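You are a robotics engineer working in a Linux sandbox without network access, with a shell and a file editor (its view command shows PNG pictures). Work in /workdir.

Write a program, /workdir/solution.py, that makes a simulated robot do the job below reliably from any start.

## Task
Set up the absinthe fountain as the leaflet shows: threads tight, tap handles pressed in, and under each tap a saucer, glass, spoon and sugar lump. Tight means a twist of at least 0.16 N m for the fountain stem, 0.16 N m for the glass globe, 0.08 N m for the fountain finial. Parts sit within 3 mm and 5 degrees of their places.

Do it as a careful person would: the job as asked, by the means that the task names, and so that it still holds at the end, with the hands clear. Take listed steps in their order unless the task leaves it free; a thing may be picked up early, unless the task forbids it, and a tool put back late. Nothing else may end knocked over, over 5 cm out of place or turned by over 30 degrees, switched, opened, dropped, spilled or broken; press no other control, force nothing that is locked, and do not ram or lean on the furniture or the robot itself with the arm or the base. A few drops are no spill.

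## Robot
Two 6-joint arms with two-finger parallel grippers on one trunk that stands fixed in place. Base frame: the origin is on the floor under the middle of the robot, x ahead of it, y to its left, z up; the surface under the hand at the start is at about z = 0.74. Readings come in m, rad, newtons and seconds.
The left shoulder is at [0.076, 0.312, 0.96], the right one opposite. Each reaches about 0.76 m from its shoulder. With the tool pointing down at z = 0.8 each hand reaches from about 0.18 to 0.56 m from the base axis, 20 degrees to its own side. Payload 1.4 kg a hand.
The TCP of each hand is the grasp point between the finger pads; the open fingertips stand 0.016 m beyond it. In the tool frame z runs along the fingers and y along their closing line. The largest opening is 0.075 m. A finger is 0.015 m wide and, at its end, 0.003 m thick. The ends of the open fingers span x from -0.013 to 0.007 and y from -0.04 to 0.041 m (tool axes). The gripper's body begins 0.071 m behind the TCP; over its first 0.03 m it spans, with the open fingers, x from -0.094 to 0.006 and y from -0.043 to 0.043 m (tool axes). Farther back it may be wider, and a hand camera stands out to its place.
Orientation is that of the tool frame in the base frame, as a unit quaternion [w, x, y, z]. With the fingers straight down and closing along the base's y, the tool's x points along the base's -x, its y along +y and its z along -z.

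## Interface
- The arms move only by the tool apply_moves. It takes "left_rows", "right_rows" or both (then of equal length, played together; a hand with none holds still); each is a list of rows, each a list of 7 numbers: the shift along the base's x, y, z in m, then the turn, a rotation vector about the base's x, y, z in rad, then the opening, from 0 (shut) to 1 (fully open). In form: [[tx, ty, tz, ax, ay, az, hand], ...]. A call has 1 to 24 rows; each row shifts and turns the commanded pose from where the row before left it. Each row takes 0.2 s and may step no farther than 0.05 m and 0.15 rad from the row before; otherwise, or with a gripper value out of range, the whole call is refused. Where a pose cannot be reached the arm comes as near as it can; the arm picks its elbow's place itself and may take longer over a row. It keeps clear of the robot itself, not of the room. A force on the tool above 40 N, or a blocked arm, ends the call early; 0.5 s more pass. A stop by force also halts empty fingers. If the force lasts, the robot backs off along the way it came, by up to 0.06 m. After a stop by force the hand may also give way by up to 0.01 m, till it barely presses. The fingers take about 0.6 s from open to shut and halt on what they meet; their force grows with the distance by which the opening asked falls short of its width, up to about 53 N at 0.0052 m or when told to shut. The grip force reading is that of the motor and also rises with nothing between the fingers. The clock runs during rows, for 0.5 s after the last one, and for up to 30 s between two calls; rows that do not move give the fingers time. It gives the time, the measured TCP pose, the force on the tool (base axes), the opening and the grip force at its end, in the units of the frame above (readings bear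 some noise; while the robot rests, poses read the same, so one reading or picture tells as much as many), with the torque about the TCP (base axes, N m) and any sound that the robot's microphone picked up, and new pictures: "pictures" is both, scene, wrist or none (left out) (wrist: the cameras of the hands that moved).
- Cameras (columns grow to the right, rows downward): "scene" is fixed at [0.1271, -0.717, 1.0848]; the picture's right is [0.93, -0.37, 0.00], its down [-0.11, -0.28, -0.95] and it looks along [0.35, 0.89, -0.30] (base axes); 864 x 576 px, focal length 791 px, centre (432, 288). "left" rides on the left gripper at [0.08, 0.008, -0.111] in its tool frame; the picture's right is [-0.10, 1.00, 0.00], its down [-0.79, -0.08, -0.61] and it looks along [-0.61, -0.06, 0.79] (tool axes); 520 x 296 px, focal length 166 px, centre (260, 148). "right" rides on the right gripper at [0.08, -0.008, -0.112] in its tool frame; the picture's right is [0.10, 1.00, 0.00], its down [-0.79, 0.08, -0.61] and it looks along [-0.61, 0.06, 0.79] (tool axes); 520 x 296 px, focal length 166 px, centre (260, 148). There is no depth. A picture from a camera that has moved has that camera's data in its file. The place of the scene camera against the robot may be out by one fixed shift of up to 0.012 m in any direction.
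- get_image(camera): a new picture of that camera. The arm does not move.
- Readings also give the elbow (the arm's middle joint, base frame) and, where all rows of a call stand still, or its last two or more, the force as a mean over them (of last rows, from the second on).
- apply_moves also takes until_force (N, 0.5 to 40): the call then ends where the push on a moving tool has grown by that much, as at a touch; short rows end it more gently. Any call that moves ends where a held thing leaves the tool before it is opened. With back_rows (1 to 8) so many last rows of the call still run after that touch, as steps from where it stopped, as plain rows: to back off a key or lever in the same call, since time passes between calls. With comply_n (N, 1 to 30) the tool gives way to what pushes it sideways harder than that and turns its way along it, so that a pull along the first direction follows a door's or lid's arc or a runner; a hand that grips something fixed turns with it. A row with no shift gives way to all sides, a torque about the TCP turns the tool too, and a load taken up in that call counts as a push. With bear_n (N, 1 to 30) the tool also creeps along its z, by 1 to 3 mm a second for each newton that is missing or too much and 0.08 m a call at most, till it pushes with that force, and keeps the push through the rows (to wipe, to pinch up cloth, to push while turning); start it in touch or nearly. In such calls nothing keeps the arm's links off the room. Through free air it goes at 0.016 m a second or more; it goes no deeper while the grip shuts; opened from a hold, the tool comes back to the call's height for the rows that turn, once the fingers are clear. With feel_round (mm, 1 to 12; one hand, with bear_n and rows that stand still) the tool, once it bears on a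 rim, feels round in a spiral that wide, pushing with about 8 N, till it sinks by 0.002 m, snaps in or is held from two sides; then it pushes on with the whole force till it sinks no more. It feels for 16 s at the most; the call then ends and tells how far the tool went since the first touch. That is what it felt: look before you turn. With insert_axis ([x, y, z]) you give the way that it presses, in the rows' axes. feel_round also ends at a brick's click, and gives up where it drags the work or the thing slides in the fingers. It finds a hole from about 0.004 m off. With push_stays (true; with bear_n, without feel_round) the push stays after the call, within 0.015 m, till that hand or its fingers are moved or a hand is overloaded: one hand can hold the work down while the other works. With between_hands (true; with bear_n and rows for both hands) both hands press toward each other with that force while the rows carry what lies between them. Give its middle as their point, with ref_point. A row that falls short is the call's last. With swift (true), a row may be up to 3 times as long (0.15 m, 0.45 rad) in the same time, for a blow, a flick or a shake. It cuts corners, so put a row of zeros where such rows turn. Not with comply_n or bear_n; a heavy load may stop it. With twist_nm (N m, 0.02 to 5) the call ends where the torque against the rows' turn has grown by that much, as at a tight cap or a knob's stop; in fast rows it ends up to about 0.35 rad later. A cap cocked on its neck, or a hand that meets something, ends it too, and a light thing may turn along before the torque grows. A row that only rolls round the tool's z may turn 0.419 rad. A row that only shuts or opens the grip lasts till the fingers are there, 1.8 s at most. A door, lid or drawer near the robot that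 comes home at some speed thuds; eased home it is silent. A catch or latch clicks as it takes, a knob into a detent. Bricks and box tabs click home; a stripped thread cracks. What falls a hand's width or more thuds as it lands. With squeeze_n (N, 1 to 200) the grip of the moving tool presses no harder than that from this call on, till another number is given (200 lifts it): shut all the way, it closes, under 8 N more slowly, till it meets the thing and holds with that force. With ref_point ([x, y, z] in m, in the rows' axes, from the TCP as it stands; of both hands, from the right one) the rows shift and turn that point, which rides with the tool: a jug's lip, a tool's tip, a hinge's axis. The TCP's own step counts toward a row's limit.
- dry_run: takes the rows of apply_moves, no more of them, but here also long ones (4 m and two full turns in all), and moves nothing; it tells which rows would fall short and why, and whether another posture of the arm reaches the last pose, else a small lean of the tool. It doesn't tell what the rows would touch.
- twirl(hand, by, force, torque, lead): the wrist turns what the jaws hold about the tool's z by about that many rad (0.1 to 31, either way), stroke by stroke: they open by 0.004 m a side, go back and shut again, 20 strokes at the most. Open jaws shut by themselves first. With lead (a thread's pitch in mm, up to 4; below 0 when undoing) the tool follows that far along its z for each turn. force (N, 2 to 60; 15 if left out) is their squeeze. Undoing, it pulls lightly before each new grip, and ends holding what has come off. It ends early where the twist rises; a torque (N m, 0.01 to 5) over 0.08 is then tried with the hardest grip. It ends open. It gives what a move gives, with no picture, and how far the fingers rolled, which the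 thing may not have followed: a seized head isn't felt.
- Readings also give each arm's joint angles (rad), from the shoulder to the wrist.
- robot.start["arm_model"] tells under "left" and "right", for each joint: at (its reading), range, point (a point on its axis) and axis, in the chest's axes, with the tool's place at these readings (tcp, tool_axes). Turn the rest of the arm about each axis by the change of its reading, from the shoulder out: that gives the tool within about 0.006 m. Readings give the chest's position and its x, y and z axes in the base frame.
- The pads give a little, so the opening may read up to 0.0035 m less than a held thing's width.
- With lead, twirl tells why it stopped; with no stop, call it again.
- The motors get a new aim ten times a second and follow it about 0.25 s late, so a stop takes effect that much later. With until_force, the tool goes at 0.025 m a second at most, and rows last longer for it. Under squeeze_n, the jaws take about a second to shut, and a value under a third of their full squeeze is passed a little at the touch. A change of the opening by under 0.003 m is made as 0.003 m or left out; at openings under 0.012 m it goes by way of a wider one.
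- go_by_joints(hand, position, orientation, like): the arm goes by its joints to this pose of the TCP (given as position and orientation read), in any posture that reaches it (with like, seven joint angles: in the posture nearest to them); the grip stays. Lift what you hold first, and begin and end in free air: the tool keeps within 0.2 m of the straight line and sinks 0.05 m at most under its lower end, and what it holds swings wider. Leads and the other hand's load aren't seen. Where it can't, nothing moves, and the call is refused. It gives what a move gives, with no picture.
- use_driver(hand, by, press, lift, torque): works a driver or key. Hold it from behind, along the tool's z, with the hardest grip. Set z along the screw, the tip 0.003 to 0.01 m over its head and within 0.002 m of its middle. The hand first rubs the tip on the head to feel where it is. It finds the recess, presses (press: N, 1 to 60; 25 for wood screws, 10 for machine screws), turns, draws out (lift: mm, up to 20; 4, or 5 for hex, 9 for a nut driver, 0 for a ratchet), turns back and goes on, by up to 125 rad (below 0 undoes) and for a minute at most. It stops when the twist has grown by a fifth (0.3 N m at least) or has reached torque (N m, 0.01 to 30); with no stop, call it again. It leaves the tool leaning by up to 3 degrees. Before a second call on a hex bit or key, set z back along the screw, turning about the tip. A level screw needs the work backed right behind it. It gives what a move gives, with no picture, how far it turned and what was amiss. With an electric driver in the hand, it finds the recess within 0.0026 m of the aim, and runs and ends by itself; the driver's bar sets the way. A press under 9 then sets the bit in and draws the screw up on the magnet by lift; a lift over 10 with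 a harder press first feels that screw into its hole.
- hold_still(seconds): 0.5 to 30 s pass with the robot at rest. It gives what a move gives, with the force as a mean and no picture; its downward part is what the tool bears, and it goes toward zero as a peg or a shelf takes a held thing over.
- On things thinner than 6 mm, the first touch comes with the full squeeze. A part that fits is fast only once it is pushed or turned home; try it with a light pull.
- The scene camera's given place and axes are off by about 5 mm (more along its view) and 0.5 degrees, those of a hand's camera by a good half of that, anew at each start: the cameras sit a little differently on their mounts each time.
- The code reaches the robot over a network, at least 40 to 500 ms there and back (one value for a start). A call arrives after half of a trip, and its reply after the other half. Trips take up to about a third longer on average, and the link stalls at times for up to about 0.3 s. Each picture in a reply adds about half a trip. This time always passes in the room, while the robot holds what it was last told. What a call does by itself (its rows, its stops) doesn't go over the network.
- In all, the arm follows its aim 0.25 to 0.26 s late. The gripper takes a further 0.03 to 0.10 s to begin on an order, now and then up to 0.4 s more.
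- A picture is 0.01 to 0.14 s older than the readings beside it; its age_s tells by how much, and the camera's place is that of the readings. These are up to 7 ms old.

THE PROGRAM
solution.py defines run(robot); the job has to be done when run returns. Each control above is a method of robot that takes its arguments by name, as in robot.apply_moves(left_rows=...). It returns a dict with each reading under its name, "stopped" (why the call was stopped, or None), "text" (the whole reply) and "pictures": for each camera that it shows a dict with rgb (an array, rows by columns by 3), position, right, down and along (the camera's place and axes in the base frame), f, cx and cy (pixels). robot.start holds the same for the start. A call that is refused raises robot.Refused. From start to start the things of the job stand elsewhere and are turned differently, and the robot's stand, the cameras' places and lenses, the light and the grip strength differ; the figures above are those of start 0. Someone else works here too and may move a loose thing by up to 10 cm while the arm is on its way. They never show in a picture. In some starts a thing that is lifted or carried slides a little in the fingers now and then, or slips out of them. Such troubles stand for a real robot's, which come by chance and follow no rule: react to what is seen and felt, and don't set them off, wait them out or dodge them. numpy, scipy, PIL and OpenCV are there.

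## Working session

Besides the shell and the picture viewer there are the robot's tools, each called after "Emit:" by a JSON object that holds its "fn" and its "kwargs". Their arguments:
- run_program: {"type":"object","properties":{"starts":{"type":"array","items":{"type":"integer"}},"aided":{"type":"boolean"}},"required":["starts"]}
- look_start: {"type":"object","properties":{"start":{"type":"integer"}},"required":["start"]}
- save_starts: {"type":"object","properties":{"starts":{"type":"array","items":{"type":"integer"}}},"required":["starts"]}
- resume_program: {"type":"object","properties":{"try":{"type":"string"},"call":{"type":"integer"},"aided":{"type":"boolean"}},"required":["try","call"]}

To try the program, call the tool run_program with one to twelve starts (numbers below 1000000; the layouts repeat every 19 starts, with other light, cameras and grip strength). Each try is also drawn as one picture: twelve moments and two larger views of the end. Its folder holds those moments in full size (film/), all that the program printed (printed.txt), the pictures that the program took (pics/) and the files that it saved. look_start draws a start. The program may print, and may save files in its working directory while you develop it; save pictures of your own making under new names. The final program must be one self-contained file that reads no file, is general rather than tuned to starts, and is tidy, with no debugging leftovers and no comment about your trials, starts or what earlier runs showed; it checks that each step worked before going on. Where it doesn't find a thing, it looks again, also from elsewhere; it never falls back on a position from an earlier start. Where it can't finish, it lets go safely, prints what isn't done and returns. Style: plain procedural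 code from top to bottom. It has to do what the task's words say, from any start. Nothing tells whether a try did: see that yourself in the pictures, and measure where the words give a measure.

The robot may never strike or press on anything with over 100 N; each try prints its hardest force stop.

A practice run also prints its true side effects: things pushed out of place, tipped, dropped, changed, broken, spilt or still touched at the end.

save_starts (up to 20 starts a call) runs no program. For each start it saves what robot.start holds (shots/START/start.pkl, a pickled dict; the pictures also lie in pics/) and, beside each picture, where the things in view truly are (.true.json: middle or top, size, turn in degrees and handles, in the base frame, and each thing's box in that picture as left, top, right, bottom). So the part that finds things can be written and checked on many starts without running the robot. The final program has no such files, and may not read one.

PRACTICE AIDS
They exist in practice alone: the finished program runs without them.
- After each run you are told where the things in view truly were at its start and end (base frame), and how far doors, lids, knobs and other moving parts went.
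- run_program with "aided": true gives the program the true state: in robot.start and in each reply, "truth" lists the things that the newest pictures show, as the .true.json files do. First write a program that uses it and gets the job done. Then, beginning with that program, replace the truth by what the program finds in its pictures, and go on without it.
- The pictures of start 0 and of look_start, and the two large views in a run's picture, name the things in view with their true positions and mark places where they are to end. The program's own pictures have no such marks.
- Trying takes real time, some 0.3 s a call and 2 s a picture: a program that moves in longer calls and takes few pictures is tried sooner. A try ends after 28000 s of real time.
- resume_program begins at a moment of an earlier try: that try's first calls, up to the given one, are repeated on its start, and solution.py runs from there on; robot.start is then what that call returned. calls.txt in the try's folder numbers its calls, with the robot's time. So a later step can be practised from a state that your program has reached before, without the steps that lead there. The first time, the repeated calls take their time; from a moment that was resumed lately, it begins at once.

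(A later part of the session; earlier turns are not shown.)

```bash
cd /workdir; cat src/handle.py
```

```text
SQUEEZE = {"stem": 60, "bar": 40, "washer": 6, "globe": 35, "glass": 40, "sugar": 6}
TWIST_GRIP = {"stem": 1.4, "globe": 0.47, "finial": 1.0}


def joints_for(hand, T):
    q, reach = solve(hand, T)
    if np.min(reach) < -0.03:
        raise Trouble(f"a pose is out of the {hand} arm's reach")
    return q


def set_fingers(hand, opening, **options):
    send(hand, [aimed(hand)] * 3, opening, **options)


def withdraw(hand, opening, shifts):
    """Opens the fingers and draws them straight away."""
    T = tool(hand)
    set_fingers(hand, opening)
    follow(hand, solve(hand, shifted(T, shifts))[0], 0.3)


def give_up_grip(thing, hand, grip, way, why):
    """Backs away from a thing, which is then to be looked for anew and taken another way."""
    S.failures.append(thing.pose @ grip.frame)
    withdraw(hand, grip.opening, way.empty)
    lose(family(thing)[-1], why)


def reach_round(thing, hand, grip, way, from_afar=True):
    """Brings the open fingers round a thing, looking at it anew on the way there."""
    park(other(hand))
    thing.pose, S.gap[hand], views = way.place, grip.opening, []
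    back = -(way.place @ grip.frame)[:3, 2]
    shifts = way.empty[-1] + np.array([0.05 * (back + up()), 0.07 * up(), 0.07 * back, 0.03 * (back + up())])
    q, reach = solve(hand, shifted(way.place @ grip.frame, shifts))
    for shift in [*shifts[(reach > 0) & (clearance(hand, q) > 0.02) & from_afar][:1], way.empty[-1]]:
        travel(hand, joints_for(hand, shifted(thing.pose @ grip.frame, shift)))
        views.append(look(hand))
        if len(views) == 1:
            watch()
        check_place(thing, views)
        if norm(carry(thing.pose, grip.contact) - carry(way.place, grip.contact)) > 0.008 or difference(thing.shape, way.place, thing.pose)[1] > 0.12:
            raise Trouble(f"the {thing.name} lies otherwise than was thought")
    settle(hand, joints_for(hand, shifted(thing.pose @ grip.frame, way.empty[-1])), tolerance=0.0015)
    stopped = follow(hand, joints_for(hand, shifted(thing.pose @ grip.frame, np.r_[way.empty[::-1], [np.zeros(3)]])), 0.3)
    goal = joints_for(hand, thing.pose @ grip.frame)
    if stopped or not settle(hand, goal, tolerance=0.0015) and norm((tool(hand) - fk(hand, goal))[:3, 3]) > 0.004:
        give_up_grip(thing, hand, grip, way, "could not be reached")
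    check_place(thing, views + [snap(hand)], 0.002)
    settle(hand, joints_for(hand, thing.pose @ grip.frame))


def has_hold(hand, width):
    return max(0.9 * width - 0.005, 0.4 * width) < gap(hand) < 1.1 * width + 0.004


def pick(thing, move):
    hand, grip = move.hand, move.grip
    reach_round(thing, hand, grip, move.start)
    set_fingers(hand, 0, squeeze_n=SQUEEZE.get(thing.kind, 30))
    log("  shut, expected %.1f" % (grip.width * 1000), felt(hand))  # dev
    if not has_hold(hand, grip.width):
        give_up_grip(thing, hand, grip, move.start, "was not between the fingers")
    T, grip.width = tool(hand), gap(hand)
    thing.in_hand = inv(T) @ thing.pose
    thing.in_hand[1, 3] -= carry(thing.in_hand, grip.contact)[1]
    thing.hand, thing.grip, thing.planned, thing.parent, thing.done, S.held[hand] = hand, grip, move.end, None, False, thing
    follow(hand, solve(hand, shifted(T, move.start.loaded))[0], 0.3)
    check_hold(thing, [look(hand)])


def over(thing, place, heights):
    """Joint angles that hold a thing at heights over a place."""
    return joints_for(thing.hand, shifted(place, np.multiply.outer(heights, up())) @ inv(thing.in_hand))


def height_over(thing, place):
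    return (world_pose(thing)[:3, 3] - place[:3, 3]) @ up()


def lower(thing, place, height, tolerance=0.0008):
    """Brings a held thing's foot straight up or down, and then precisely, to a height over a place; tells whether it met nothing."""
    follow(thing.hand, over(thing, place, np.linspace(height_over(thing, place), height, 5)[1:]), 0.25)
    return settle(thing.hand, over(thing, place, height), thing.in_hand[:3, 3], tolerance)


def lift_off(thing, place, height, why):
    follow(thing.hand, over(thing, place, np.linspace(height_over(thing, place), height, 8)[1:]), 0.25)
    raise Trouble(f"the {thing.name} {why}")


def creep(thing, place, bottom):
    """Lowers a held thing in short, corrected steps till it is down at a height over a place or rests on something.

    It gives how far aside its foot was at the last free step.
    """
    top = height_over(thing, place)
    heights = np.linspace(top, bottom - 0.003, max(int((top - bottom) / 0.0017), 0) + 4)
    goals, foot = over(thing, place, heights), world_pose(thing)[:3, 3] - place[:3, 3]
    for last, goal, height in zip(goals, goals[1:], heights[1:]):
        free = height_over(thing, place)
        nudge(thing.hand, goal, thing.in_hand[:3, 3], goal - last)
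        if height_over(thing, place) < free - 0.001:
            foot = world_pose(thing)[:3, 3] - place[:3, 3]
        if not bottom < height_over(thing, place) < height + 0.0035:
            break
    return horizontal(foot)


def touch_down(thing, place):
    """Feels at what height a held thing meets its place, and centres it there; gives the place at that height.

    The arm gives way at a slant as it hands over a weight, so a heavy thing is set down anew till it lands in the middle.
    """
    creep(thing, place, -0.003)
    log("  crept", (world_pose(thing)[:3, 3] - place[:3, 3]) * 1000, felt(thing.hand))  # dev
    place = shifted(place, min(height_over(thing, place), 0.003) * up())
    q, weight = over(thing, place, 0.0), 9.81 * thing.shape.mass * (thing.shape.mass > 0.1)
    J = jacobian(thing.hand, q, place[:3, 3])[3:]
    slant = J / STIFFNESS @ J[2]
    lead = 0.0012 * horizontal(slant) / slant[2] * (weight > 0)
    for _ in range(4):
        lower(thing, shifted(place, lead), 0.0012, 0.0006)
        log("  centred", (world_pose(thing)[:3, 3] - place[:3, 3]) * 1000, felt(thing.hand))  # dev
        if weight:
            follow(thing.hand, q, 0.25, weight, carry(place, thing.shape.weight_at))
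        miss = horizontal(world_pose(thing)[:3, 3] - place[:3, 3])
        log("  landed", miss * 1000)  # dev
        if norm(miss) < 0.001:
            break
        lead -= 0.6 * miss * (weight > 0)
    return place


def feel_in(thing, place, mouth):
    """Dabs a held thing on the likeliest spots round its place till it sinks past the mouth; gives the place as it was felt, or None."""
    spots = 0.0013 * rng.normal(size=(400, 2)) @ S.table[:3, :2].T
    odds, spot = np.ones(len(spots)), np.zeros(3)
    for _ in range(7):
        aside = spot + creep(thing, shifted(place, spot), mouth - 0.003)
        log("  dab", spot * 1000, aside * 1000, "h %.1f mouth %.1f" % (height_over(thing, place) * 1000, mouth * 1000), felt(thing.hand))  # dev
        if height_over(thing, place) < mouth - 0.0025:
            return shifted(place, (spot + aside * (thing.grip.contact[2] < 0.06)) / 2)
        odds *= 0.15 + 0.85 * ramp(norm(spots - aside, axis=1), 0.0007, 0.0016)
        spot = spots[((norm(spots - spots[:, None], axis=2) < 0.001) @ odds).argmax()]
        lower(thing, shifted(place, spot), height_over(thing, place) + 0.003)
    return None


def insert(thing, place, mouth):
    """Takes a held thing from just over the mouth down to its place; gives that place as it was felt."""
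    felt_place = feel_in(thing, place, mouth)
    for height in [*np.arange(mouth - 0.018, 0.004, -0.025), 0]:
        if felt_place is not None and height_over(thing, place) > height + 0.002:
            follow(thing.hand, over(thing, felt_place, np.linspace(height_over(thing, place), height, 4)[1:]), 0.25)
            log("  at %.1f" % (height * 1000), (world_pose(thing)[:3, 3] - place[:3, 3]) * 1000, felt(thing.hand))  # dev
            if height_over(thing, place) > height + 0.0035 + 0.1 * height:
                felt_place = feel_in(thing, felt_place, height_over(thing, place))
    if felt_place is None:
        lift_off(thing, place, mouth + 0.012, "did not go in")
    return felt_place


def release(thing, place, way):
    """Leaves a held thing at its place; the weight of a heavy one is handed over before the fingers open."""
    hand, q = thing.hand, over(thing, place, 0.0)
    let_go(thing)
    if thing.shape.mass > 0.1:
        follow(hand, q, 0.25)
        log("  handed", (carry(tool(hand), thing.in_hand[:3, 3]) - place[:3, 3]) * 1000, felt(hand))  # dev
    thing.pose = place
    withdraw(hand, thing.grip.opening, way.empty)


def has_slid(thing, way, leeway=1.0):
    """Whether a held thing sits otherwise in the fingers than it did when its way was planned."""
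    shift, turn = difference(thing.shape, way.in_hand, thing.in_hand)
    return shift > 0.008 * leeway or turn > 0.12 * leeway


def approach(thing, where):
    """How a held thing gets from here to a site, with a clear path to the top of its way down; or None."""
    park(other(thing.hand))
    way = landing(thing, where)
    if not way and norm(thing.planned.origin - where.origin) < 0.002 and not has_slid(thing, thing.planned, 0.5):
        way = thing.planned
    if way:
        way.path = plan_route(thing.hand, over(thing, way.place, way.loaded[-1] @ up()), 0.027)
    return way if way and way.path is not None else None


def check_carried(thing, way, views):
    check_hold(thing, views)
    if has_slid(thing, way):
        sunk = way.loaded[-1] @ up() - height_over(thing, way.place)
        follow(thing.hand, solve(thing.hand, shifted(tool(thing.hand), np.clip(sunk, 0, 0.03) * up()))[0], 0.3)
        raise Trouble(f"the {thing.name} moved in the fingers")


def put_down(thing, way):
    hand = thing.hand
    go(hand, way.path, 0.8)
    check_carried(thing, way, [look(hand)])
    watch()
    lower(thing, way.place, 0.0005, 0.0012)
    release(thing, way.place, way)
    thing.pose = shifted(thing.pose, ((way.origin - way.place[:3, 3]) @ up()) * up())
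    check_place(thing, [look(hand)], 0.004)


def let_down(hand):
    """Lowers what a hand holds till it rests on something, and lets go of it there."""
    for _ in range(60):
        T = tool(hand)
        if not S.held[hand] or held_back(hand, np.zeros(3))[2] < -0.008:
            break
        send(hand, [motor_aim(hand, solve(hand, shifted(T, -depth * up()))[0]) for depth in (0.004, 0.008, 0.012)])
    if S.held[hand]:
        let_go(S.held[hand])
    withdraw(hand, min(gap(hand) + 0.015, MAX_GAP), np.outer((0.02, 0.04), unit(0.3 * up() - tool(hand)[:3, 2])))


def post_helper(thing, way, point, parent):
    """Brings the other hand's camera to where it sees a point across the view of the working hand; tells whether it could."""
    hand, helper = thing.hand, other(thing.hand)
    T = way.place @ inv(thing.in_hand)
    facing = solve(hand, shifted(T, np.array([np.zeros(3), way.empty[-1]])))[0]
    own = carry(tool(hand), S.mount[hand][:3, 3]) - point
    add_thing("seated", thing.shape, way.place)
    goal = viewpoint(helper, point, 0.35, [own, -own], [parent.name, "seated"], facing=facing)
    del S.things["seated"]
    if goal is not None:
        travel(helper, goal)
        send(helper, [aimed(helper)])
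    return goal is not None


def align(thing, parent, views):
    """Fits a held thing and what it is to go on together, starting from several heights."""
    pairs = [(holding(thing), resting(parent)) for _ in range(3)]
    for (carried, base), lift in zip(pairs, (0, 0.003, -0.003)):
        carried.place = carried.start @ pose(p=lift * EZ)
        fit([carried, base], views, (0.005, 0.003, 0.002, 0.001, 0.0005, 0.0003), 0.0015)
    carried, base = max(pairs, key=lambda pair: pair[0].support + pair[1].support)
    note("align", thing, carried, views); note("align", parent, base, views)  # dev
    if not borne_out(parent, base):
        lose(family(parent)[-1], "is not where it was")
    thing.in_hand = carried.place
    shift_thing(parent, base.place)


def inspect(thing, views):
    """Fits a thing that has been left on its seat, from more sides if in doubt; gives how far it is off sideways and upward (m), and turned (rad)."""
    parent, seen = thing.parent, True
    for again in (False, True):
        if again:
            views = views[-3:] + glance(middle(thing), 3, skip=[t.name for t in S.things.values() if t in family(thing) or thing in family(t)])
        placed, base = guess(thing.shape, thing.pose, doubt(thing.pose, 0.003, 0.003, 0.04, 0.08, up()), [thing.name]), resting(parent, 0.001 if parent.parent else 0.003)
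        fit([placed, base], views, (0.008, 0.006, 0.004, 0.002, 0.001, 0.0005, 0.0003)[2 * seen:], 0.0012)
        note("inspect", thing, placed, views); note("inspect", parent, base, views)  # dev
        seen, place = int(placed.counts.max(initial=0) >= 15 and borne_out(thing, placed)), parent.pose @ inv(base.place) @ placed.place
        off, turned = place[:3, 3] - (parent.pose @ thing.seat)[:3, 3], difference(thing.shape, parent.pose @ thing.seat, place)[1]
        log("  off", off * 1000, "%.1f deg" % (turned * 57.3))  # dev
        if seen and norm(off) < 0.0018 and turned < 0.04 and (thing.kind != "glass" or len(views) > 2):
            break
    if not seen:
        if borne_out(parent, base) or not parent.parent:
            thing.parent, thing.done = None, False
        lose(family(thing)[-1], "is not where it was put")
    shift_thing(thing, place)
    return horizontal(off), off @ up(), turned


def press(thing, place):
    """Pushes a held thing home, harder each time, and tells whether it snapped in; the push is taken off again within the same move."""
    hand, q = thing.hand, over(thing, place, 0.0)
    for force in FITTINGS[thing.kind].push * np.array([0.7, 0.85, 1]):
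        force = most_push(hand, q, force, place[:3, 3], MAX_BRIEF_LAG)
        stopped = send(hand, [motor_aim(hand, q, share * force, place[:3, 3]) for share in np.interp(np.arange(1, 25), [0, 10, 15, 24], [0, 1, 1, 0.05])])
        log("  press %.1f" % force, (world_pose(thing)[:3, 3] - place[:3, 3]) * 1000, felt(hand))  # dev
        thing.snapped |= "snap" in S.now["text"] or "click" in S.now["text"]
        if thing.snapped or stopped or height_over(thing, place) > 0.007:
            break
    return thing.snapped


def start_thread(thing, place, mouth):
    """Turns a held part onto its thread under a light push, and makes sure that a pull no longer lifts it; gives where it then stands."""
    hand, foot = thing.hand, place[:3, 3]
    places = place @ pose(axis_turn(2, -np.linspace(0, FITTINGS[thing.kind].start, 9)))
    q = joints_for(hand, places @ inv(thing.in_hand))
    follow(hand, q, 0.3, 5 + 9.81 * thing.shape.mass, foot)
    low = height_over(thing, place)
    log("  turned", (world_pose(thing)[:3, 3] - place[:3, 3]) * 1000, felt(hand))  # dev
    follow(hand, q[-1], 0.25, -3.5, foot)
    log("  pulled", (world_pose(thing)[:3, 3] - place[:3, 3]) * 1000, felt(hand))  # dev
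    if height_over(thing, place) > low + 0.003:
        lift_off(thing, places[-1], mouth + 0.012, "did not catch its thread")
    return places


def twist_on(thing, hand):
    """The twist with which a thing resists a clockwise turn; a high one is the mean of three readings."""
    twists = []
    while len(twists) < (3 if sum(twists) > 0.07 else 1):
        if twists:
            send(hand, [aimed(hand)])
        twists.append((S.now[hand + "_moment"] + np.cross(tool(hand)[:3, 3] - thing.pose[:3, 3], S.now[hand + "_force"])) @ up())
    return np.mean(twists)


def tighten(thing):
    """Screws a started part down, stroke by stroke, till it has twice stood firm against well over the twist that it needs.

    The fingers squeeze so lightly that they slip before the work is moved.
    """
    how, stroke = FITTINGS[thing.kind], turning_grip(thing, FITTINGS[thing.kind].bear)
    hand, grip, twists, firm = stroke.hand, stroke.grip, [], 0
    log("===== tighten", thing.name, hand, "c%.1f" % stroke.cost, grip.contact * 1000, len(stroke.angles), "pitch %.0f" % np.degrees(np.arcsin(-grip.frame[2, 2])))  # dev
    reach_round(thing, hand, grip, stroke)
    seat = thing.parent.pose @ thing.seat
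    for _ in range(int(50 / stroke.angles[-1])):
        slips = (np.array(twists) > 0.12).sum()
        set_fingers(hand, 0, squeeze_n=min(TWIST_GRIP[thing.kind] / grip.width * 1.06 ** min(slips, 8), 60))
        if not has_hold(hand, grip.width):
            break
        sink = np.clip(0.0002 * stroke.angles, 0, max(height_over(thing, seat), 0))
        q = joints_for(hand, thing.pose @ pose(axis_turn(2, -stroke.angles), -np.outer(sink, EZ)) @ grip.frame)
        for first in range(1, len(q), 2):
            last = min(first + 1, len(q) - 1)
            follow(hand, q[first:last + 1], 0.8, how.bear, thing.pose[:3, 3])
            twists.append(twist_on(thing, hand))
            firm += twists[-1] > 1.25 * how.thread + np.clip(np.median(twists), 0, 0.05)
            if firm == 2:
                break
        log("  stroke", " ".join("%.2f" % t for t in twists[-(last + 1) // 2:]), (tool(hand)[:3, 3] - fk(hand, q[last])[:3, 3]) * 1000, felt(hand))  # dev
        follow(hand, q[last], 0.25)
        thing.pose = shifted(thing.pose, -sink[last] * up())
        if thing.kind == "finial":
            shift_thing(thing.parent, shifted(thing.parent.pose, horizontal((tool(hand) - fk(hand, q[last]))[:3, 3])))
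        set_fingers(hand, grip.opening)
        follow(hand, joints_for(hand, thing.pose @ pose(axis_turn(2, -stroke.angles[last::-1])) @ grip.frame), 0.9)
        if firm == 2:
            break
        settle(hand, joints_for(hand, thing.pose @ grip.frame), tolerance=0.0015, tries=2)
    withdraw(hand, grip.opening, stroke.empty)
    if firm < 2:
        raise Trouble(f"the {thing.name} did not come tight")
    return [hand]


def mount(thing, parent, way):
    """Carries a held thing over its seat, lines it up by sight, and leaves it there; gives the hands that can see it."""
    how, hand = FITTINGS[thing.kind], thing.hand
    relative, mouth = inv(parent.pose) @ way.place, way.loaded[-1] @ up() - 0.012
    go(hand, way.path, 0.8)
    hands = [hand] + [other(hand)] * post_helper(thing, way, way.place[:3, 3] + (mouth + 0.004) * up(), parent)
    watch()
    for height in (mouth + 0.004, mouth + 0.0029):
        views = [snap(each) for each in hands]
        if height > mouth + 0.003 or abs(gap(hand) - thing.grip.width) > 0.0006:
            check_carried(thing, way, views)
        align(thing, parent, views)
        place = parent.pose @ relative
        settle(hand, over(thing, place, height_over(thing, place)), thing.in_hand[:3, 3], 0.002)
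        if not lower(thing, place, height, 0.0006) and height_over(thing, place) > height + 0.003:
            lift_off(thing, place, mouth + 0.02, "met something over its seat")
    if how.feels:
        place = insert(thing, place, mouth)
    else:
        place = touch_down(thing, place)
    if how.push:
        place = shifted(place, -how.stop * up())
        if not press(thing, place):
            lift_off(thing, place, mouth + 0.016, "did not snap in")
    if how.start:
        park(other(hand))
        places = start_thread(thing, place, mouth)
        place, way.empty = places[-1], way.empty @ (places[-1] @ inv(place))[:3, :3].T
    release(thing, place, way)
    return hands
```

```bash
cd /workdir; cat src/job.py t/h.py t/mk.py t/x25.py t/x24.py
```

```text
STEPS = [("stem", "plinth", at(z=20)), ("bar", "stem", at(z=210)), ("washer", "bar", at(z=18.4)), ("globe", "bar", at(z=21.4)),
         ("handle 1", "bar", at(86, 0, 8.7)), ("handle 2", "bar", at(-86, 0, 8.7)), ("guard", "globe", at(z=20.5)),
         ("finial", "lid", at(z=28)), ("lid", "globe", at(z=132.4)),
         ("saucer 1", "plinth", at(118, 0, 15)), ("saucer 2", "plinth", at(-118, 0, 15)),
         ("glass 1", "saucer 1", at(z=4.5)), ("glass 2", "saucer 2", at(z=4.5)),
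         ("spoon 1", "glass 1", at(z=126, turn=(0, 0, 90))), ("spoon 2", "glass 2", at(z=126, turn=(0, 0, 90))),
         ("sugar 1", "spoon 1", at(z=2)), ("sugar 2", "spoon 2", at(z=2))]
STOCK = ["plinth", "leaflet", "saucer 1", "saucer 2", "holder", "bar", "bar stand", "rack", "washer", "washer stand", "lid", "stem", "dish",
         "finial", "handle 1", "handle 2", "spoon 1", "spoon 2", "globe", "glass 1", "glass 2", "guard", "sugar 1", "sugar 2"]


def take_stock(views):
    """Finds the table and everything on it; what the pictures do not show counts as lost."""
    S.table, S.things = pose(p=TABLE_Z * EZ), {}
    find_table(views)
    for name in STOCK:
        kind, low, high = name.rstrip(" 12"), -TABLE_HALF - 0.02, TABLE_HALF + 0.02
        if kind == "sugar" and not S.things["dish"].lost:
            low, high = carry(inv(S.table), middle(S.things["dish"]))[:2] + np.array([[-0.03], [0.03]])
        result = search(kind, views, low, high)
        thing = add_thing(name, SHAPES[kind], result.place if result else S.table)
        thing.lost = thing.absent = not result or result.score < 0.15
        thing.misses = 4 * thing.lost
        log("  stock", name, "%.2f" % (result.score if result else 0), carry(inv(S.table), middle(thing)) * 1000)  # dev
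        if kind in ("plinth", "dish"):
            level_table(views)
    S.fields.clear()
    add_thing("room", SURROUNDINGS, S.table)
    plinth = S.things["plinth"]
    plinth.pose = min(like_places(plinth.shape, plinth.pose), key=lambda place: place[1, 0])


def aside(thing, goal=None, away=None):
    """Free spots for a thing, the likeliest first: on its way to a goal, or away from a point that is to be cleared."""
    spots = free_spots(thing)
    cost = 4 * norm(spots[:, :3, 3] - middle(thing), axis=1) + 2 * (spots[:, 2, 2] < 0.9) + rng.exponential(0.3, len(spots))
    cost += 10 * (norm(spots[:, :2, 3] - S.things["plinth"].pose[:2, 3], axis=1) < 0.25)
    if goal:
        cost += np.minimum(promise(thing, spots, {hand: hold_costs(hand, thing, goal) for hand in HANDS}), 8)
    if away is not None:
        cost += 10 * (norm(spots[:, :2, 3] - away[:2], axis=1) < 0.22)
    if thing.hand:
        T = spots[:, None] @ like_places(thing.shape, np.eye(4)) @ inv(thing.in_hand)
        low = over_table(thing.hand, T.reshape(-1, 4, 4), np.full(T[..., 0, 0].size, thing.grip.opening)).reshape(T.shape[:2]) < 0
        cost += 20 * ((solve(thing.hand, T)[1] < 0.05) | low).all(1)
    else:
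        here = site(thing.shape, thing.pose, count=36)
        cost += np.minimum(promise(thing, spots, {hand: hold_costs(hand, thing, here) for hand in HANDS}), 30)
    return [spot_site(thing, spot) for spot in spots[np.argsort(cost)[:25]]]


def set_aside(thing, goal=None):
    """Puts a held thing down wherever its grip allows."""
    way = next(filter(None, (approach(thing, spot) for spot in aside(thing, goal))), None)
    if way is None:
        raise Trouble(f"there is no spot to put the {thing.name} down")
    log("===== aside", thing.name, way.place[:3, 3] * 1000)  # dev
    put_down(thing, way)


def blocker_of(thing):
    """The loose part without which the hands get at a thing best, or None."""
    here, gains = site(thing.shape, thing.pose, count=36), {}
    near = [t for t in S.things.values() if t.kind in HOLDS and t is not thing and not t.parent and norm(middle(t) - middle(thing)) < 0.22]
    for each in near:
        each.absent = True
        gains[each.name] = sum(np.exp(-hold_costs(hand, thing, here)[0] / 3).sum() for hand in HANDS) * (1 + middle(each)[2] - middle(thing)[2])
        each.absent = False
    return max(near, key=lambda each: gains[each.name], default=None)


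def fetch(thing, goal):
    """Picks a thing up, or first what lies on it or in the way; gives the spot that this is to be carried to, if not to the goal."""
    burden = max((t for t in S.things.values() if thing in family(t)[1:]), key=lambda t: len(family(t)), default=None)
    move = None if burden else plan_move(thing, goal)
    if move is None:
        blocker = burden or blocker_of(thing)
        moves = (plan_move(blocker, spot, 0) for spot in aside(blocker, away=middle(thing))[:3]) if blocker else ()
        thing, move = blocker, next(filter(None, moves), None)
    if move is None:
        raise Trouble("no grip is within reach")
    log("=====", thing.name, told(move), "final" if move.site is goal else "stop")  # dev
    pick(thing, move)
    return None if move.site is goal else move.site


def check_seat(thing, views, leeway):
    """Makes sure by sight that a thing sits at its place."""
    parent, how = thing.parent, FITTINGS[thing.kind]
    aside_by, above, turned = inspect(thing, views)
    faults = [max(norm(aside_by), 0.9 * norm(aside_by + parent.off) * (not how.feels)) / 0.0022, abs(above) / 0.003, turned / how.turn]
    if not how.thread and max(faults) > leeway:
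        thing.parent, thing.done = None, False
        raise Trouble(f"the {thing.name} sits off its place")
    shift_thing(thing, shifted(parent.pose @ thing.seat, aside_by))
    thing.off, thing.done = parent.off + aside_by, True


def advance(thing, parent, seat, plan):
    """Takes the next step that brings a thing onto its seat."""
    held, how, hands = S.held["left"] or S.held["right"], FITTINGS[thing.kind], []
    if held is None:
        watch()
    for each in list(S.things.values()):
        needed = each is thing or each in family(parent)
        if each.lost or each.absent and needed:
            relocate(each)
        if each.absent and needed:
            raise Impasse(f"the {each.name} cannot be found")
    if thing.parent is None:
        goal = seat_site(thing, parent, seat if how.feels else inv(parent.pose) @ shifted(parent.pose @ seat, -parent.off / 2))
        if held is None:
            plan.stop = fetch(thing, goal)
            return
        way = approach(held, plan.stop or goal) if plan.stop or held is thing else None
        if way is None:
            set_aside(held, goal if held is thing else None)
        elif plan.stop:
            put_down(held, way)
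        if thing.hand is None:
            return
        hands = mount(thing, parent, way)
        thing.parent, thing.seat, plan.tight = parent, seat, False
        if not how.thread:
            rest = min(like_places(thing.shape, parent.pose @ seat), key=lambda place: norm(place - thing.pose))
            thing.pose = shifted(rest, horizontal(thing.pose[:3, 3] - rest[:3, 3]))
    if how.thread and not plan.tight:
        checkpoint(thing.name + "_started")  # dev
        hands, plan.tight = tighten(thing), True
    if thing.kind == "finial":
        thing.done, parent.kind, parent.shape = True, "crowned lid", SHAPES["crowned lid"]
        del S.things[thing.name]
    else:
        check_seat(thing, [look(hand) for hand in hands], 1 + 0.08 * plan.troubles)


def install(name, parent_name, seat):
    thing, parent, plan = S.things[name], S.things[parent_name], Bag(stop=None, tight=False, troubles=0)
    for _ in range(40):
        try:
            advance(thing, parent, seat, plan)
        except Trouble as trouble:
            log("TROUBLE", trouble)  # dev
            plan.troubles += 1
            if plan.troubles > 10:
                raise
        if thing.done:
            checkpoint(name.replace(" ", ""))  # dev
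            return
    raise Trouble(f"the {name} could not be brought to its place")


def undone():
    return [step for step in STEPS if step[0] in S.things and not S.things[step[0]].done]


def review():
    """Looks the place settings over once more; a part that has been shifted counts as not done."""
    for number in "12":
        setting = [S.things[f"{kind} {number}"] for kind in ("saucer", "glass", "spoon", "sugar")]
        views = glance(middle(setting[1]) + 0.03 * up(), 4, skip=[t.name for t in setting])
        for thing in setting:
            try:
                check_seat(thing, views, 1.2)
            except Trouble as trouble:
                log("REVIEW", trouble)  # dev
                thing.done = False
                break


def leave():
    """Puts down what the hands still hold, and takes them clear of the work."""
    for hand in HANDS:
        try:
            if S.held[hand]:
                set_aside(S.held[hand])
        except (Trouble, S.robot.Refused):
            let_down(hand)
    for hand in HANDS:
        try:
            park(hand)
        except (Trouble, S.robot.Refused) as trouble:
            print(f"The {hand} hand is not at rest: {trouble}.")


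def run(robot):
    begin(robot)
    try:
        take_stock(survey())
        for _ in range(3):
            while undone():
                install(*undone()[0])
            review()
            if not undone():
                break
    except (Trouble, Impasse, robot.Refused) as trouble:
        print(f"Stopped: {trouble}.")
    leave()
    missing = [step[0] for step in (undone() if "plinth" in S.things else STEPS)]
    print("Not done: " + ", ".join(missing) + "." if missing else "The fountain is set up.")
import pickle,time,traceback
np.set_printoptions(precision=1,suppress=True,linewidth=220)
START=int(os.getcwd().split('start')[-1].split('_')[0]) if 'start' in os.getcwd() else 0
LOGF=open('log.txt','a');CALLS=[];COUNT=[0];KEPT=[]
def log(*a): print('%5.0f'%S.now['clock'],*a,file=LOGF,flush=True)
class Counted:
    def __init__(s,r): s.r=r;s.start=r.start;s.Refused=r.Refused
    def __getattr__(s,n):
        def f(**k):
            out=getattr(s.r,n)(**k);COUNT[0]+=1;remember(out)
            CALLS.append((COUNT[0],n,k,{a:b for a,b in out.items() if a not in('pictures','arm_model','text')},{h:S.aim[h].copy() for h in HANDS}))
            extra=[l for l in out['text'].split('\n') if l and not l.startswith(('left_','right_','clock','chest','left joints allow','right joints allow','stops so far','head pan'))]
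            if extra and n!='get_image': log('   #%d'%COUNT[0],n,' | '.join(extra)[:260])
            return out
        return f
def load_state(point):
    d=pickle.load(open(point,'rb'));things=d.pop('things');held=d.pop('held');COUNT[0]=d.pop('count');d.pop('last');S.__dict__.update(d);S.things={}
    for n,t in things.items(): add_thing(n,SURROUNDINGS if n=='room' else SHAPES[t['kind']],t['pose']).__dict__.update(t)
    for t in S.things.values(): t.parent=S.things.get(t.parent)
    S.held={h:S.things.get(n) for h,n in held.items()}
def restore(robot,point=None):
    begin(Counted(robot))
    if point:
        load_state(point);return
    d=pickle.load(open(f'/workdir/runs/{"006" if START<12 else "008"}_start{START}/survey.pkl','rb'))
    S.offset,S.flex,S.mount=d['offset'],d['flex'],d['mount'];S.things={}
    S.table,P=pickle.load(open(f'/workdir/t/found{START}.pkl','rb'))
    for n,p in P.items(): add_thing(n,SHAPES[n.rstrip(' 12')],p)
    add_thing('room',SURROUNDINGS,S.table)
    pl=S.things['plinth']
    if pl.pose[1,0]>0: pl.pose=pl.pose@at(turn=(0,0,180))
def things_state():
    return {n:{k:(v.name if k=='parent' and v else v) for k,v in t.__dict__.items() if k!='shape'} for n,t in S.things.items() if n=='room' or t.kind in SHAPES}
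def checkpoint(name):
    d={k:v for k,v in S.__dict__.items() if k not in('robot','now','views','fields','grips','things','held','pairs')}
    d['things']=things_state();d['held']={h:t and t.name for h,t in S.held.items()};d['count']=COUNT[0];d['last']=S.now if 'pictures' not in S.now else {k:v for k,v in S.now.items() if k!='pictures'}
    name+='_%d'%COUNT[0]*os.path.exists(f'cp_{name}.pkl');pickle.dump(d,open(f'cp_{name}.pkl','wb'));log('checkpoint',name,'call',COUNT[0],'cpu %.0f'%time.process_time())
SHOTS=[]
def shot(v,items,X,r,label='',skip=()):
    z=unit(X-v.pose[:3,3]);x=unit(np.cross(z,EZ));T=pose(np.stack([x,np.cross(z,x),z],1),X);xs=np.linspace(-r,r,320);ys=xs[30:290];eye=v.pose[:3,3]
    u=np.float32(project(v,carry(T,np.stack([*np.meshgrid(xs,ys),np.zeros((len(ys),len(xs)))],-1)))[0]);im=cv2.remap(v.rgb,u[...,0],u[...,1],cv2.INTER_CUBIC)
    for form,place in items:
        e=edges_in(v,form,place,screens_before(v,carry(place,form.centre),form.size,skip),most=150);d=e.points-eye;L=carry(inv(T),eye+d*(((X-eye)@z)/(d@z))[:,None])
        for a,b,_ in L: cv2.circle(im,(int((a-xs[0])/(xs[1]-xs[0])*16),int((b-ys[0])/(xs[1]-xs[0])*16)),11,(0,255,0),-1,cv2.LINE_AA,4)
    os.makedirs('ov',exist_ok=True);cv2.putText(im,'%d %s'%(len(SHOTS),label),(3,14),0,.45,(255,255,0),1);cv2.imwrite('ov/%03d.jpg'%len(SHOTS),im[...,::-1]);SHOTS.append(label)
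def note(what,thing,r,views):
    k=len(SHOTS);os.makedirs('fits',exist_ok=True)
    for v,f in list(zip(views,r.frames))[-2 if what in('align','inspect') else -1:]: shot(v,[(r.form,f@r.place)],carry(f@r.place,r.form.centre),r.form.size*1.15+.006,what+' '+thing.name,r.skip)
    for v in views:
        if not hasattr(v,'saved'): v.saved=len(KEPT);KEPT.append(1);pickle.dump({a:(cv2.imencode('.png',b)[1] if a in('rgb','mask') else b) for a,b in v.__dict__.items()},open('fits/v%03d.pkl'%v.saved,'wb'))
    pickle.dump(dict(what=what,name=thing.name,start=r.start,place=r.place,prior=r.prior,hand=r.hand,views=[v.saved for v in views],things=things_state(),table=S.table),open('fits/f%03d.pkl'%k,'wb'))
    log('  [%d]'%k,what,thing.name,dpose(r.start,r.place),'sup',(r.each*100).astype(int),r.counts.astype(int))
def dpose(A,B):
    return ('d%s r%s'%((B[:3,3]-A[:3,3])*1000,np.degrees(rotvec(B[:3,:3]@A[:3,:3].T)))).replace('  ',' ').replace('[ ','[')
def felt(hand):
    return 'F%s M%s gap %.1f grip %.0f'%(np.array(S.now.get(hand+'_mean force',S.now[hand+'_force'])),S.now[hand+'_moment'],gap(hand)*1000,S.now[hand+'_grip_force'])
def told(m):
    p=lambda w:np.degrees(np.arcsin(-(w.place@m.grip.frame)[2,2]))
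    return '%s c%.1f at %s w%.0f/%.0f p%.0f/%.0f to %s'%(m.hand,m.cost,m.grip.contact*1000,m.grip.width*1000,m.grip.opening*1000,p(m.start),p(m.end),m.end.place[:3,3]*1000)
whole=run;WATCH=[]
def watch():
    r=S.robot.get_image(camera='scene');p=dict(r['pictures']['scene']);p['rgb']=cv2.imencode('.jpg',np.asarray(p['rgb'],np.uint8),[cv2.IMWRITE_JPEG_QUALITY,95])[1];os.makedirs('watch',exist_ok=True)
    pickle.dump(dict(picture=p,truth=r.get('truth'),clock=S.now['clock'],q={h:joints(h) for h in HANDS},gaps={h:gap(h) for h in HANDS},table=S.table,things={n:{k:v for k,v in t.items() if k not in('planned','grip')} for n,t in things_state().items()}),open('watch/%03d.pkl'%len(WATCH),'wb'));WATCH.append(1)
def run(robot):
    try: main(robot)
    except Exception: log(traceback.format_exc());print(traceback.format_exc()[-150:])
    log('end cpu %.0f'%time.process_time());pickle.dump(CALLS,open('calls.pkl','wb'))
def truth_now():
    S.now=r=S.robot.apply_moves(left_rows=[[0,0,0,0,0,0,min(1,S.gap['left']/MAX_GAP)]],right_rows=[[0,0,0,0,0,0,min(1,S.gap['right']/MAX_GAP)]],pictures='both');return r.get('truth',[])
def tr(*names):
    r=S.robot.apply_moves(left_rows=[[0,0,0,0,0,0,S.gap['left']/MAX_GAP]],pictures='scene');S.now=r
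    return ' '.join('%s %s %s/%s'%(t['name'].split()[-1],np.rint(np.array(t['centre'])*1000).astype(int),t.get('yaw'),t.get('tilt')) for t in r.get('truth',[]) if t['name'].split()[-1] in names)
_relocate=relocate;LOST=[0,8]
def relocate(thing):
    LOST[0]+=1
    if time.process_time()>700 or LOST[0]>LOST[1]: raise RuntimeError('cpu')
    _relocate(thing)
TRUE={}
def remember(out):
    for t in out.get('truth') or []:
        k=t['name'].split()[-1];L=TRUE.setdefault(k,[]);c=np.array(t['centre'])
        L[:]=[u for u in L if k in('saucer','glass','spoon','lump','handle') and norm(np.array(u['centre'])-c)>.011]+[t]
def true_of(thing):
    L=TRUE.get({'sugar':'lump','crowned lid':'lid'}.get(thing.kind,thing.kind),[])
    if not L or 'plinth' not in TRUE: return None,None
    shift=np.array(TRUE['plinth'][0]['centre'])-middle(S.things['plinth']);t=min(L,key=lambda t:norm(np.array(t['centre'])-shift-middle(thing)));c=np.array(t['centre'][:2])
    if thing.kind=='spoon': y=rad(t['yaw']);u=np.array([np.cos(y),np.sin(y)]);c=c+.0319*u*np.sign(u[0])
    return c,t
_check_seat=check_seat
def check_seat(thing,*a):
    parent=thing.parent
    try: return _check_seat(thing,*a)
    finally:
        c,t=true_of(thing);p,_=true_of(parent)
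        if c is not None and p is not None:
            o,pl=true_of(S.things['plinth']);y=rad(pl['yaw']);ax=np.array([np.cos(y),np.sin(y)]);ax*=-np.sign(ax[1]);n=thing.name[-1]
            nom=o+ax*({'handle':.086}.get(thing.kind,.118))*{'1':1,'2':-1}.get(n,0)
            log('  TRUE',thing.name,'par',(c-(nom if thing.kind in('saucer','handle') else p))*1000,'nom',(c-nom)*1000,'z %.0f yaw %.0f tilt %s'%((t['centre'][2]-pl['centre'][2])*1000,(t.get('yaw',0)-pl['yaw']+45)%90-45,t.get('tilt')))
import sys
parts=["import os\nos.environ['OPENBLAS_NUM_THREADS']='1'\n"]+[open(f'/workdir/src/{m}.py').read().strip('\n') for m in open('/workdir/src/ORDER').read().split()]
parts+=[open('/workdir/t/'+f).read() for f in sys.argv[1:]]
open('/workdir/solution.py','w').write('\n\n\n'.join(parts)+'\n')
_survey=survey
def survey():
    V=_survey();log('survey done cpu %.0f'%time.process_time())
    pickle.dump([{a:(cv2.imencode('.png',b)[1] if a in('rgb','mask') else b) for a,b in v.__dict__.items()} for v in V],open('views.pkl','wb'));return V
_stock=take_stock
def take_stock(V): _stock(V);checkpoint('stock')
_print=print
def print(*a,**k):
    if 'file' not in k: log(*a)
    _print(*a,**k)
def main(robot):
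    whole(Counted(robot));checkpoint('end')
def ghost_tower():
    ghosts={n:add_thing('ghost '+n,S.things[n].shape,np.eye(4)) for n,p,seat in STEPS[:2]+STEPS[3:6]}
    for n,p,seat in STEPS[:2]+STEPS[3:6]: ghosts[n].pose=(ghosts[p].pose if p in ghosts else S.things[p].pose)@seat;ghosts[n].since=1e9
def main(robot):
    restore(robot);ghost_tower();data=[]
    for n,p,seat in STEPS[9:]:
        try: install(n,p,seat)
        except (Trouble,Impasse) as e: log('FAILED',n,e);break
        t=S.things[n];first=len(SHOTS)
        if t.kind in('saucer','glass'):
            V=glance(carry(t.pose,np.array([0,0,.015])),5 if t.kind=='glass' else 2,skip=[x.name for x in family(t)]);kept=t.pose;inspect(t,V);t.pose=kept
        T=truth_now();data.append((n,first,len(SHOTS),T));pickle.dump(data,open('truth.pkl','wb'))
        log(' '.join('%s %s %s/%s'%(x['name'].split()[-1],np.rint(np.array(x['centre'])*1000).astype(int),x.get('yaw'),x.get('tilt')) for x in T if x['name'].split()[-1] in('plinth',t.kind.replace('sugar','lump'))))
```

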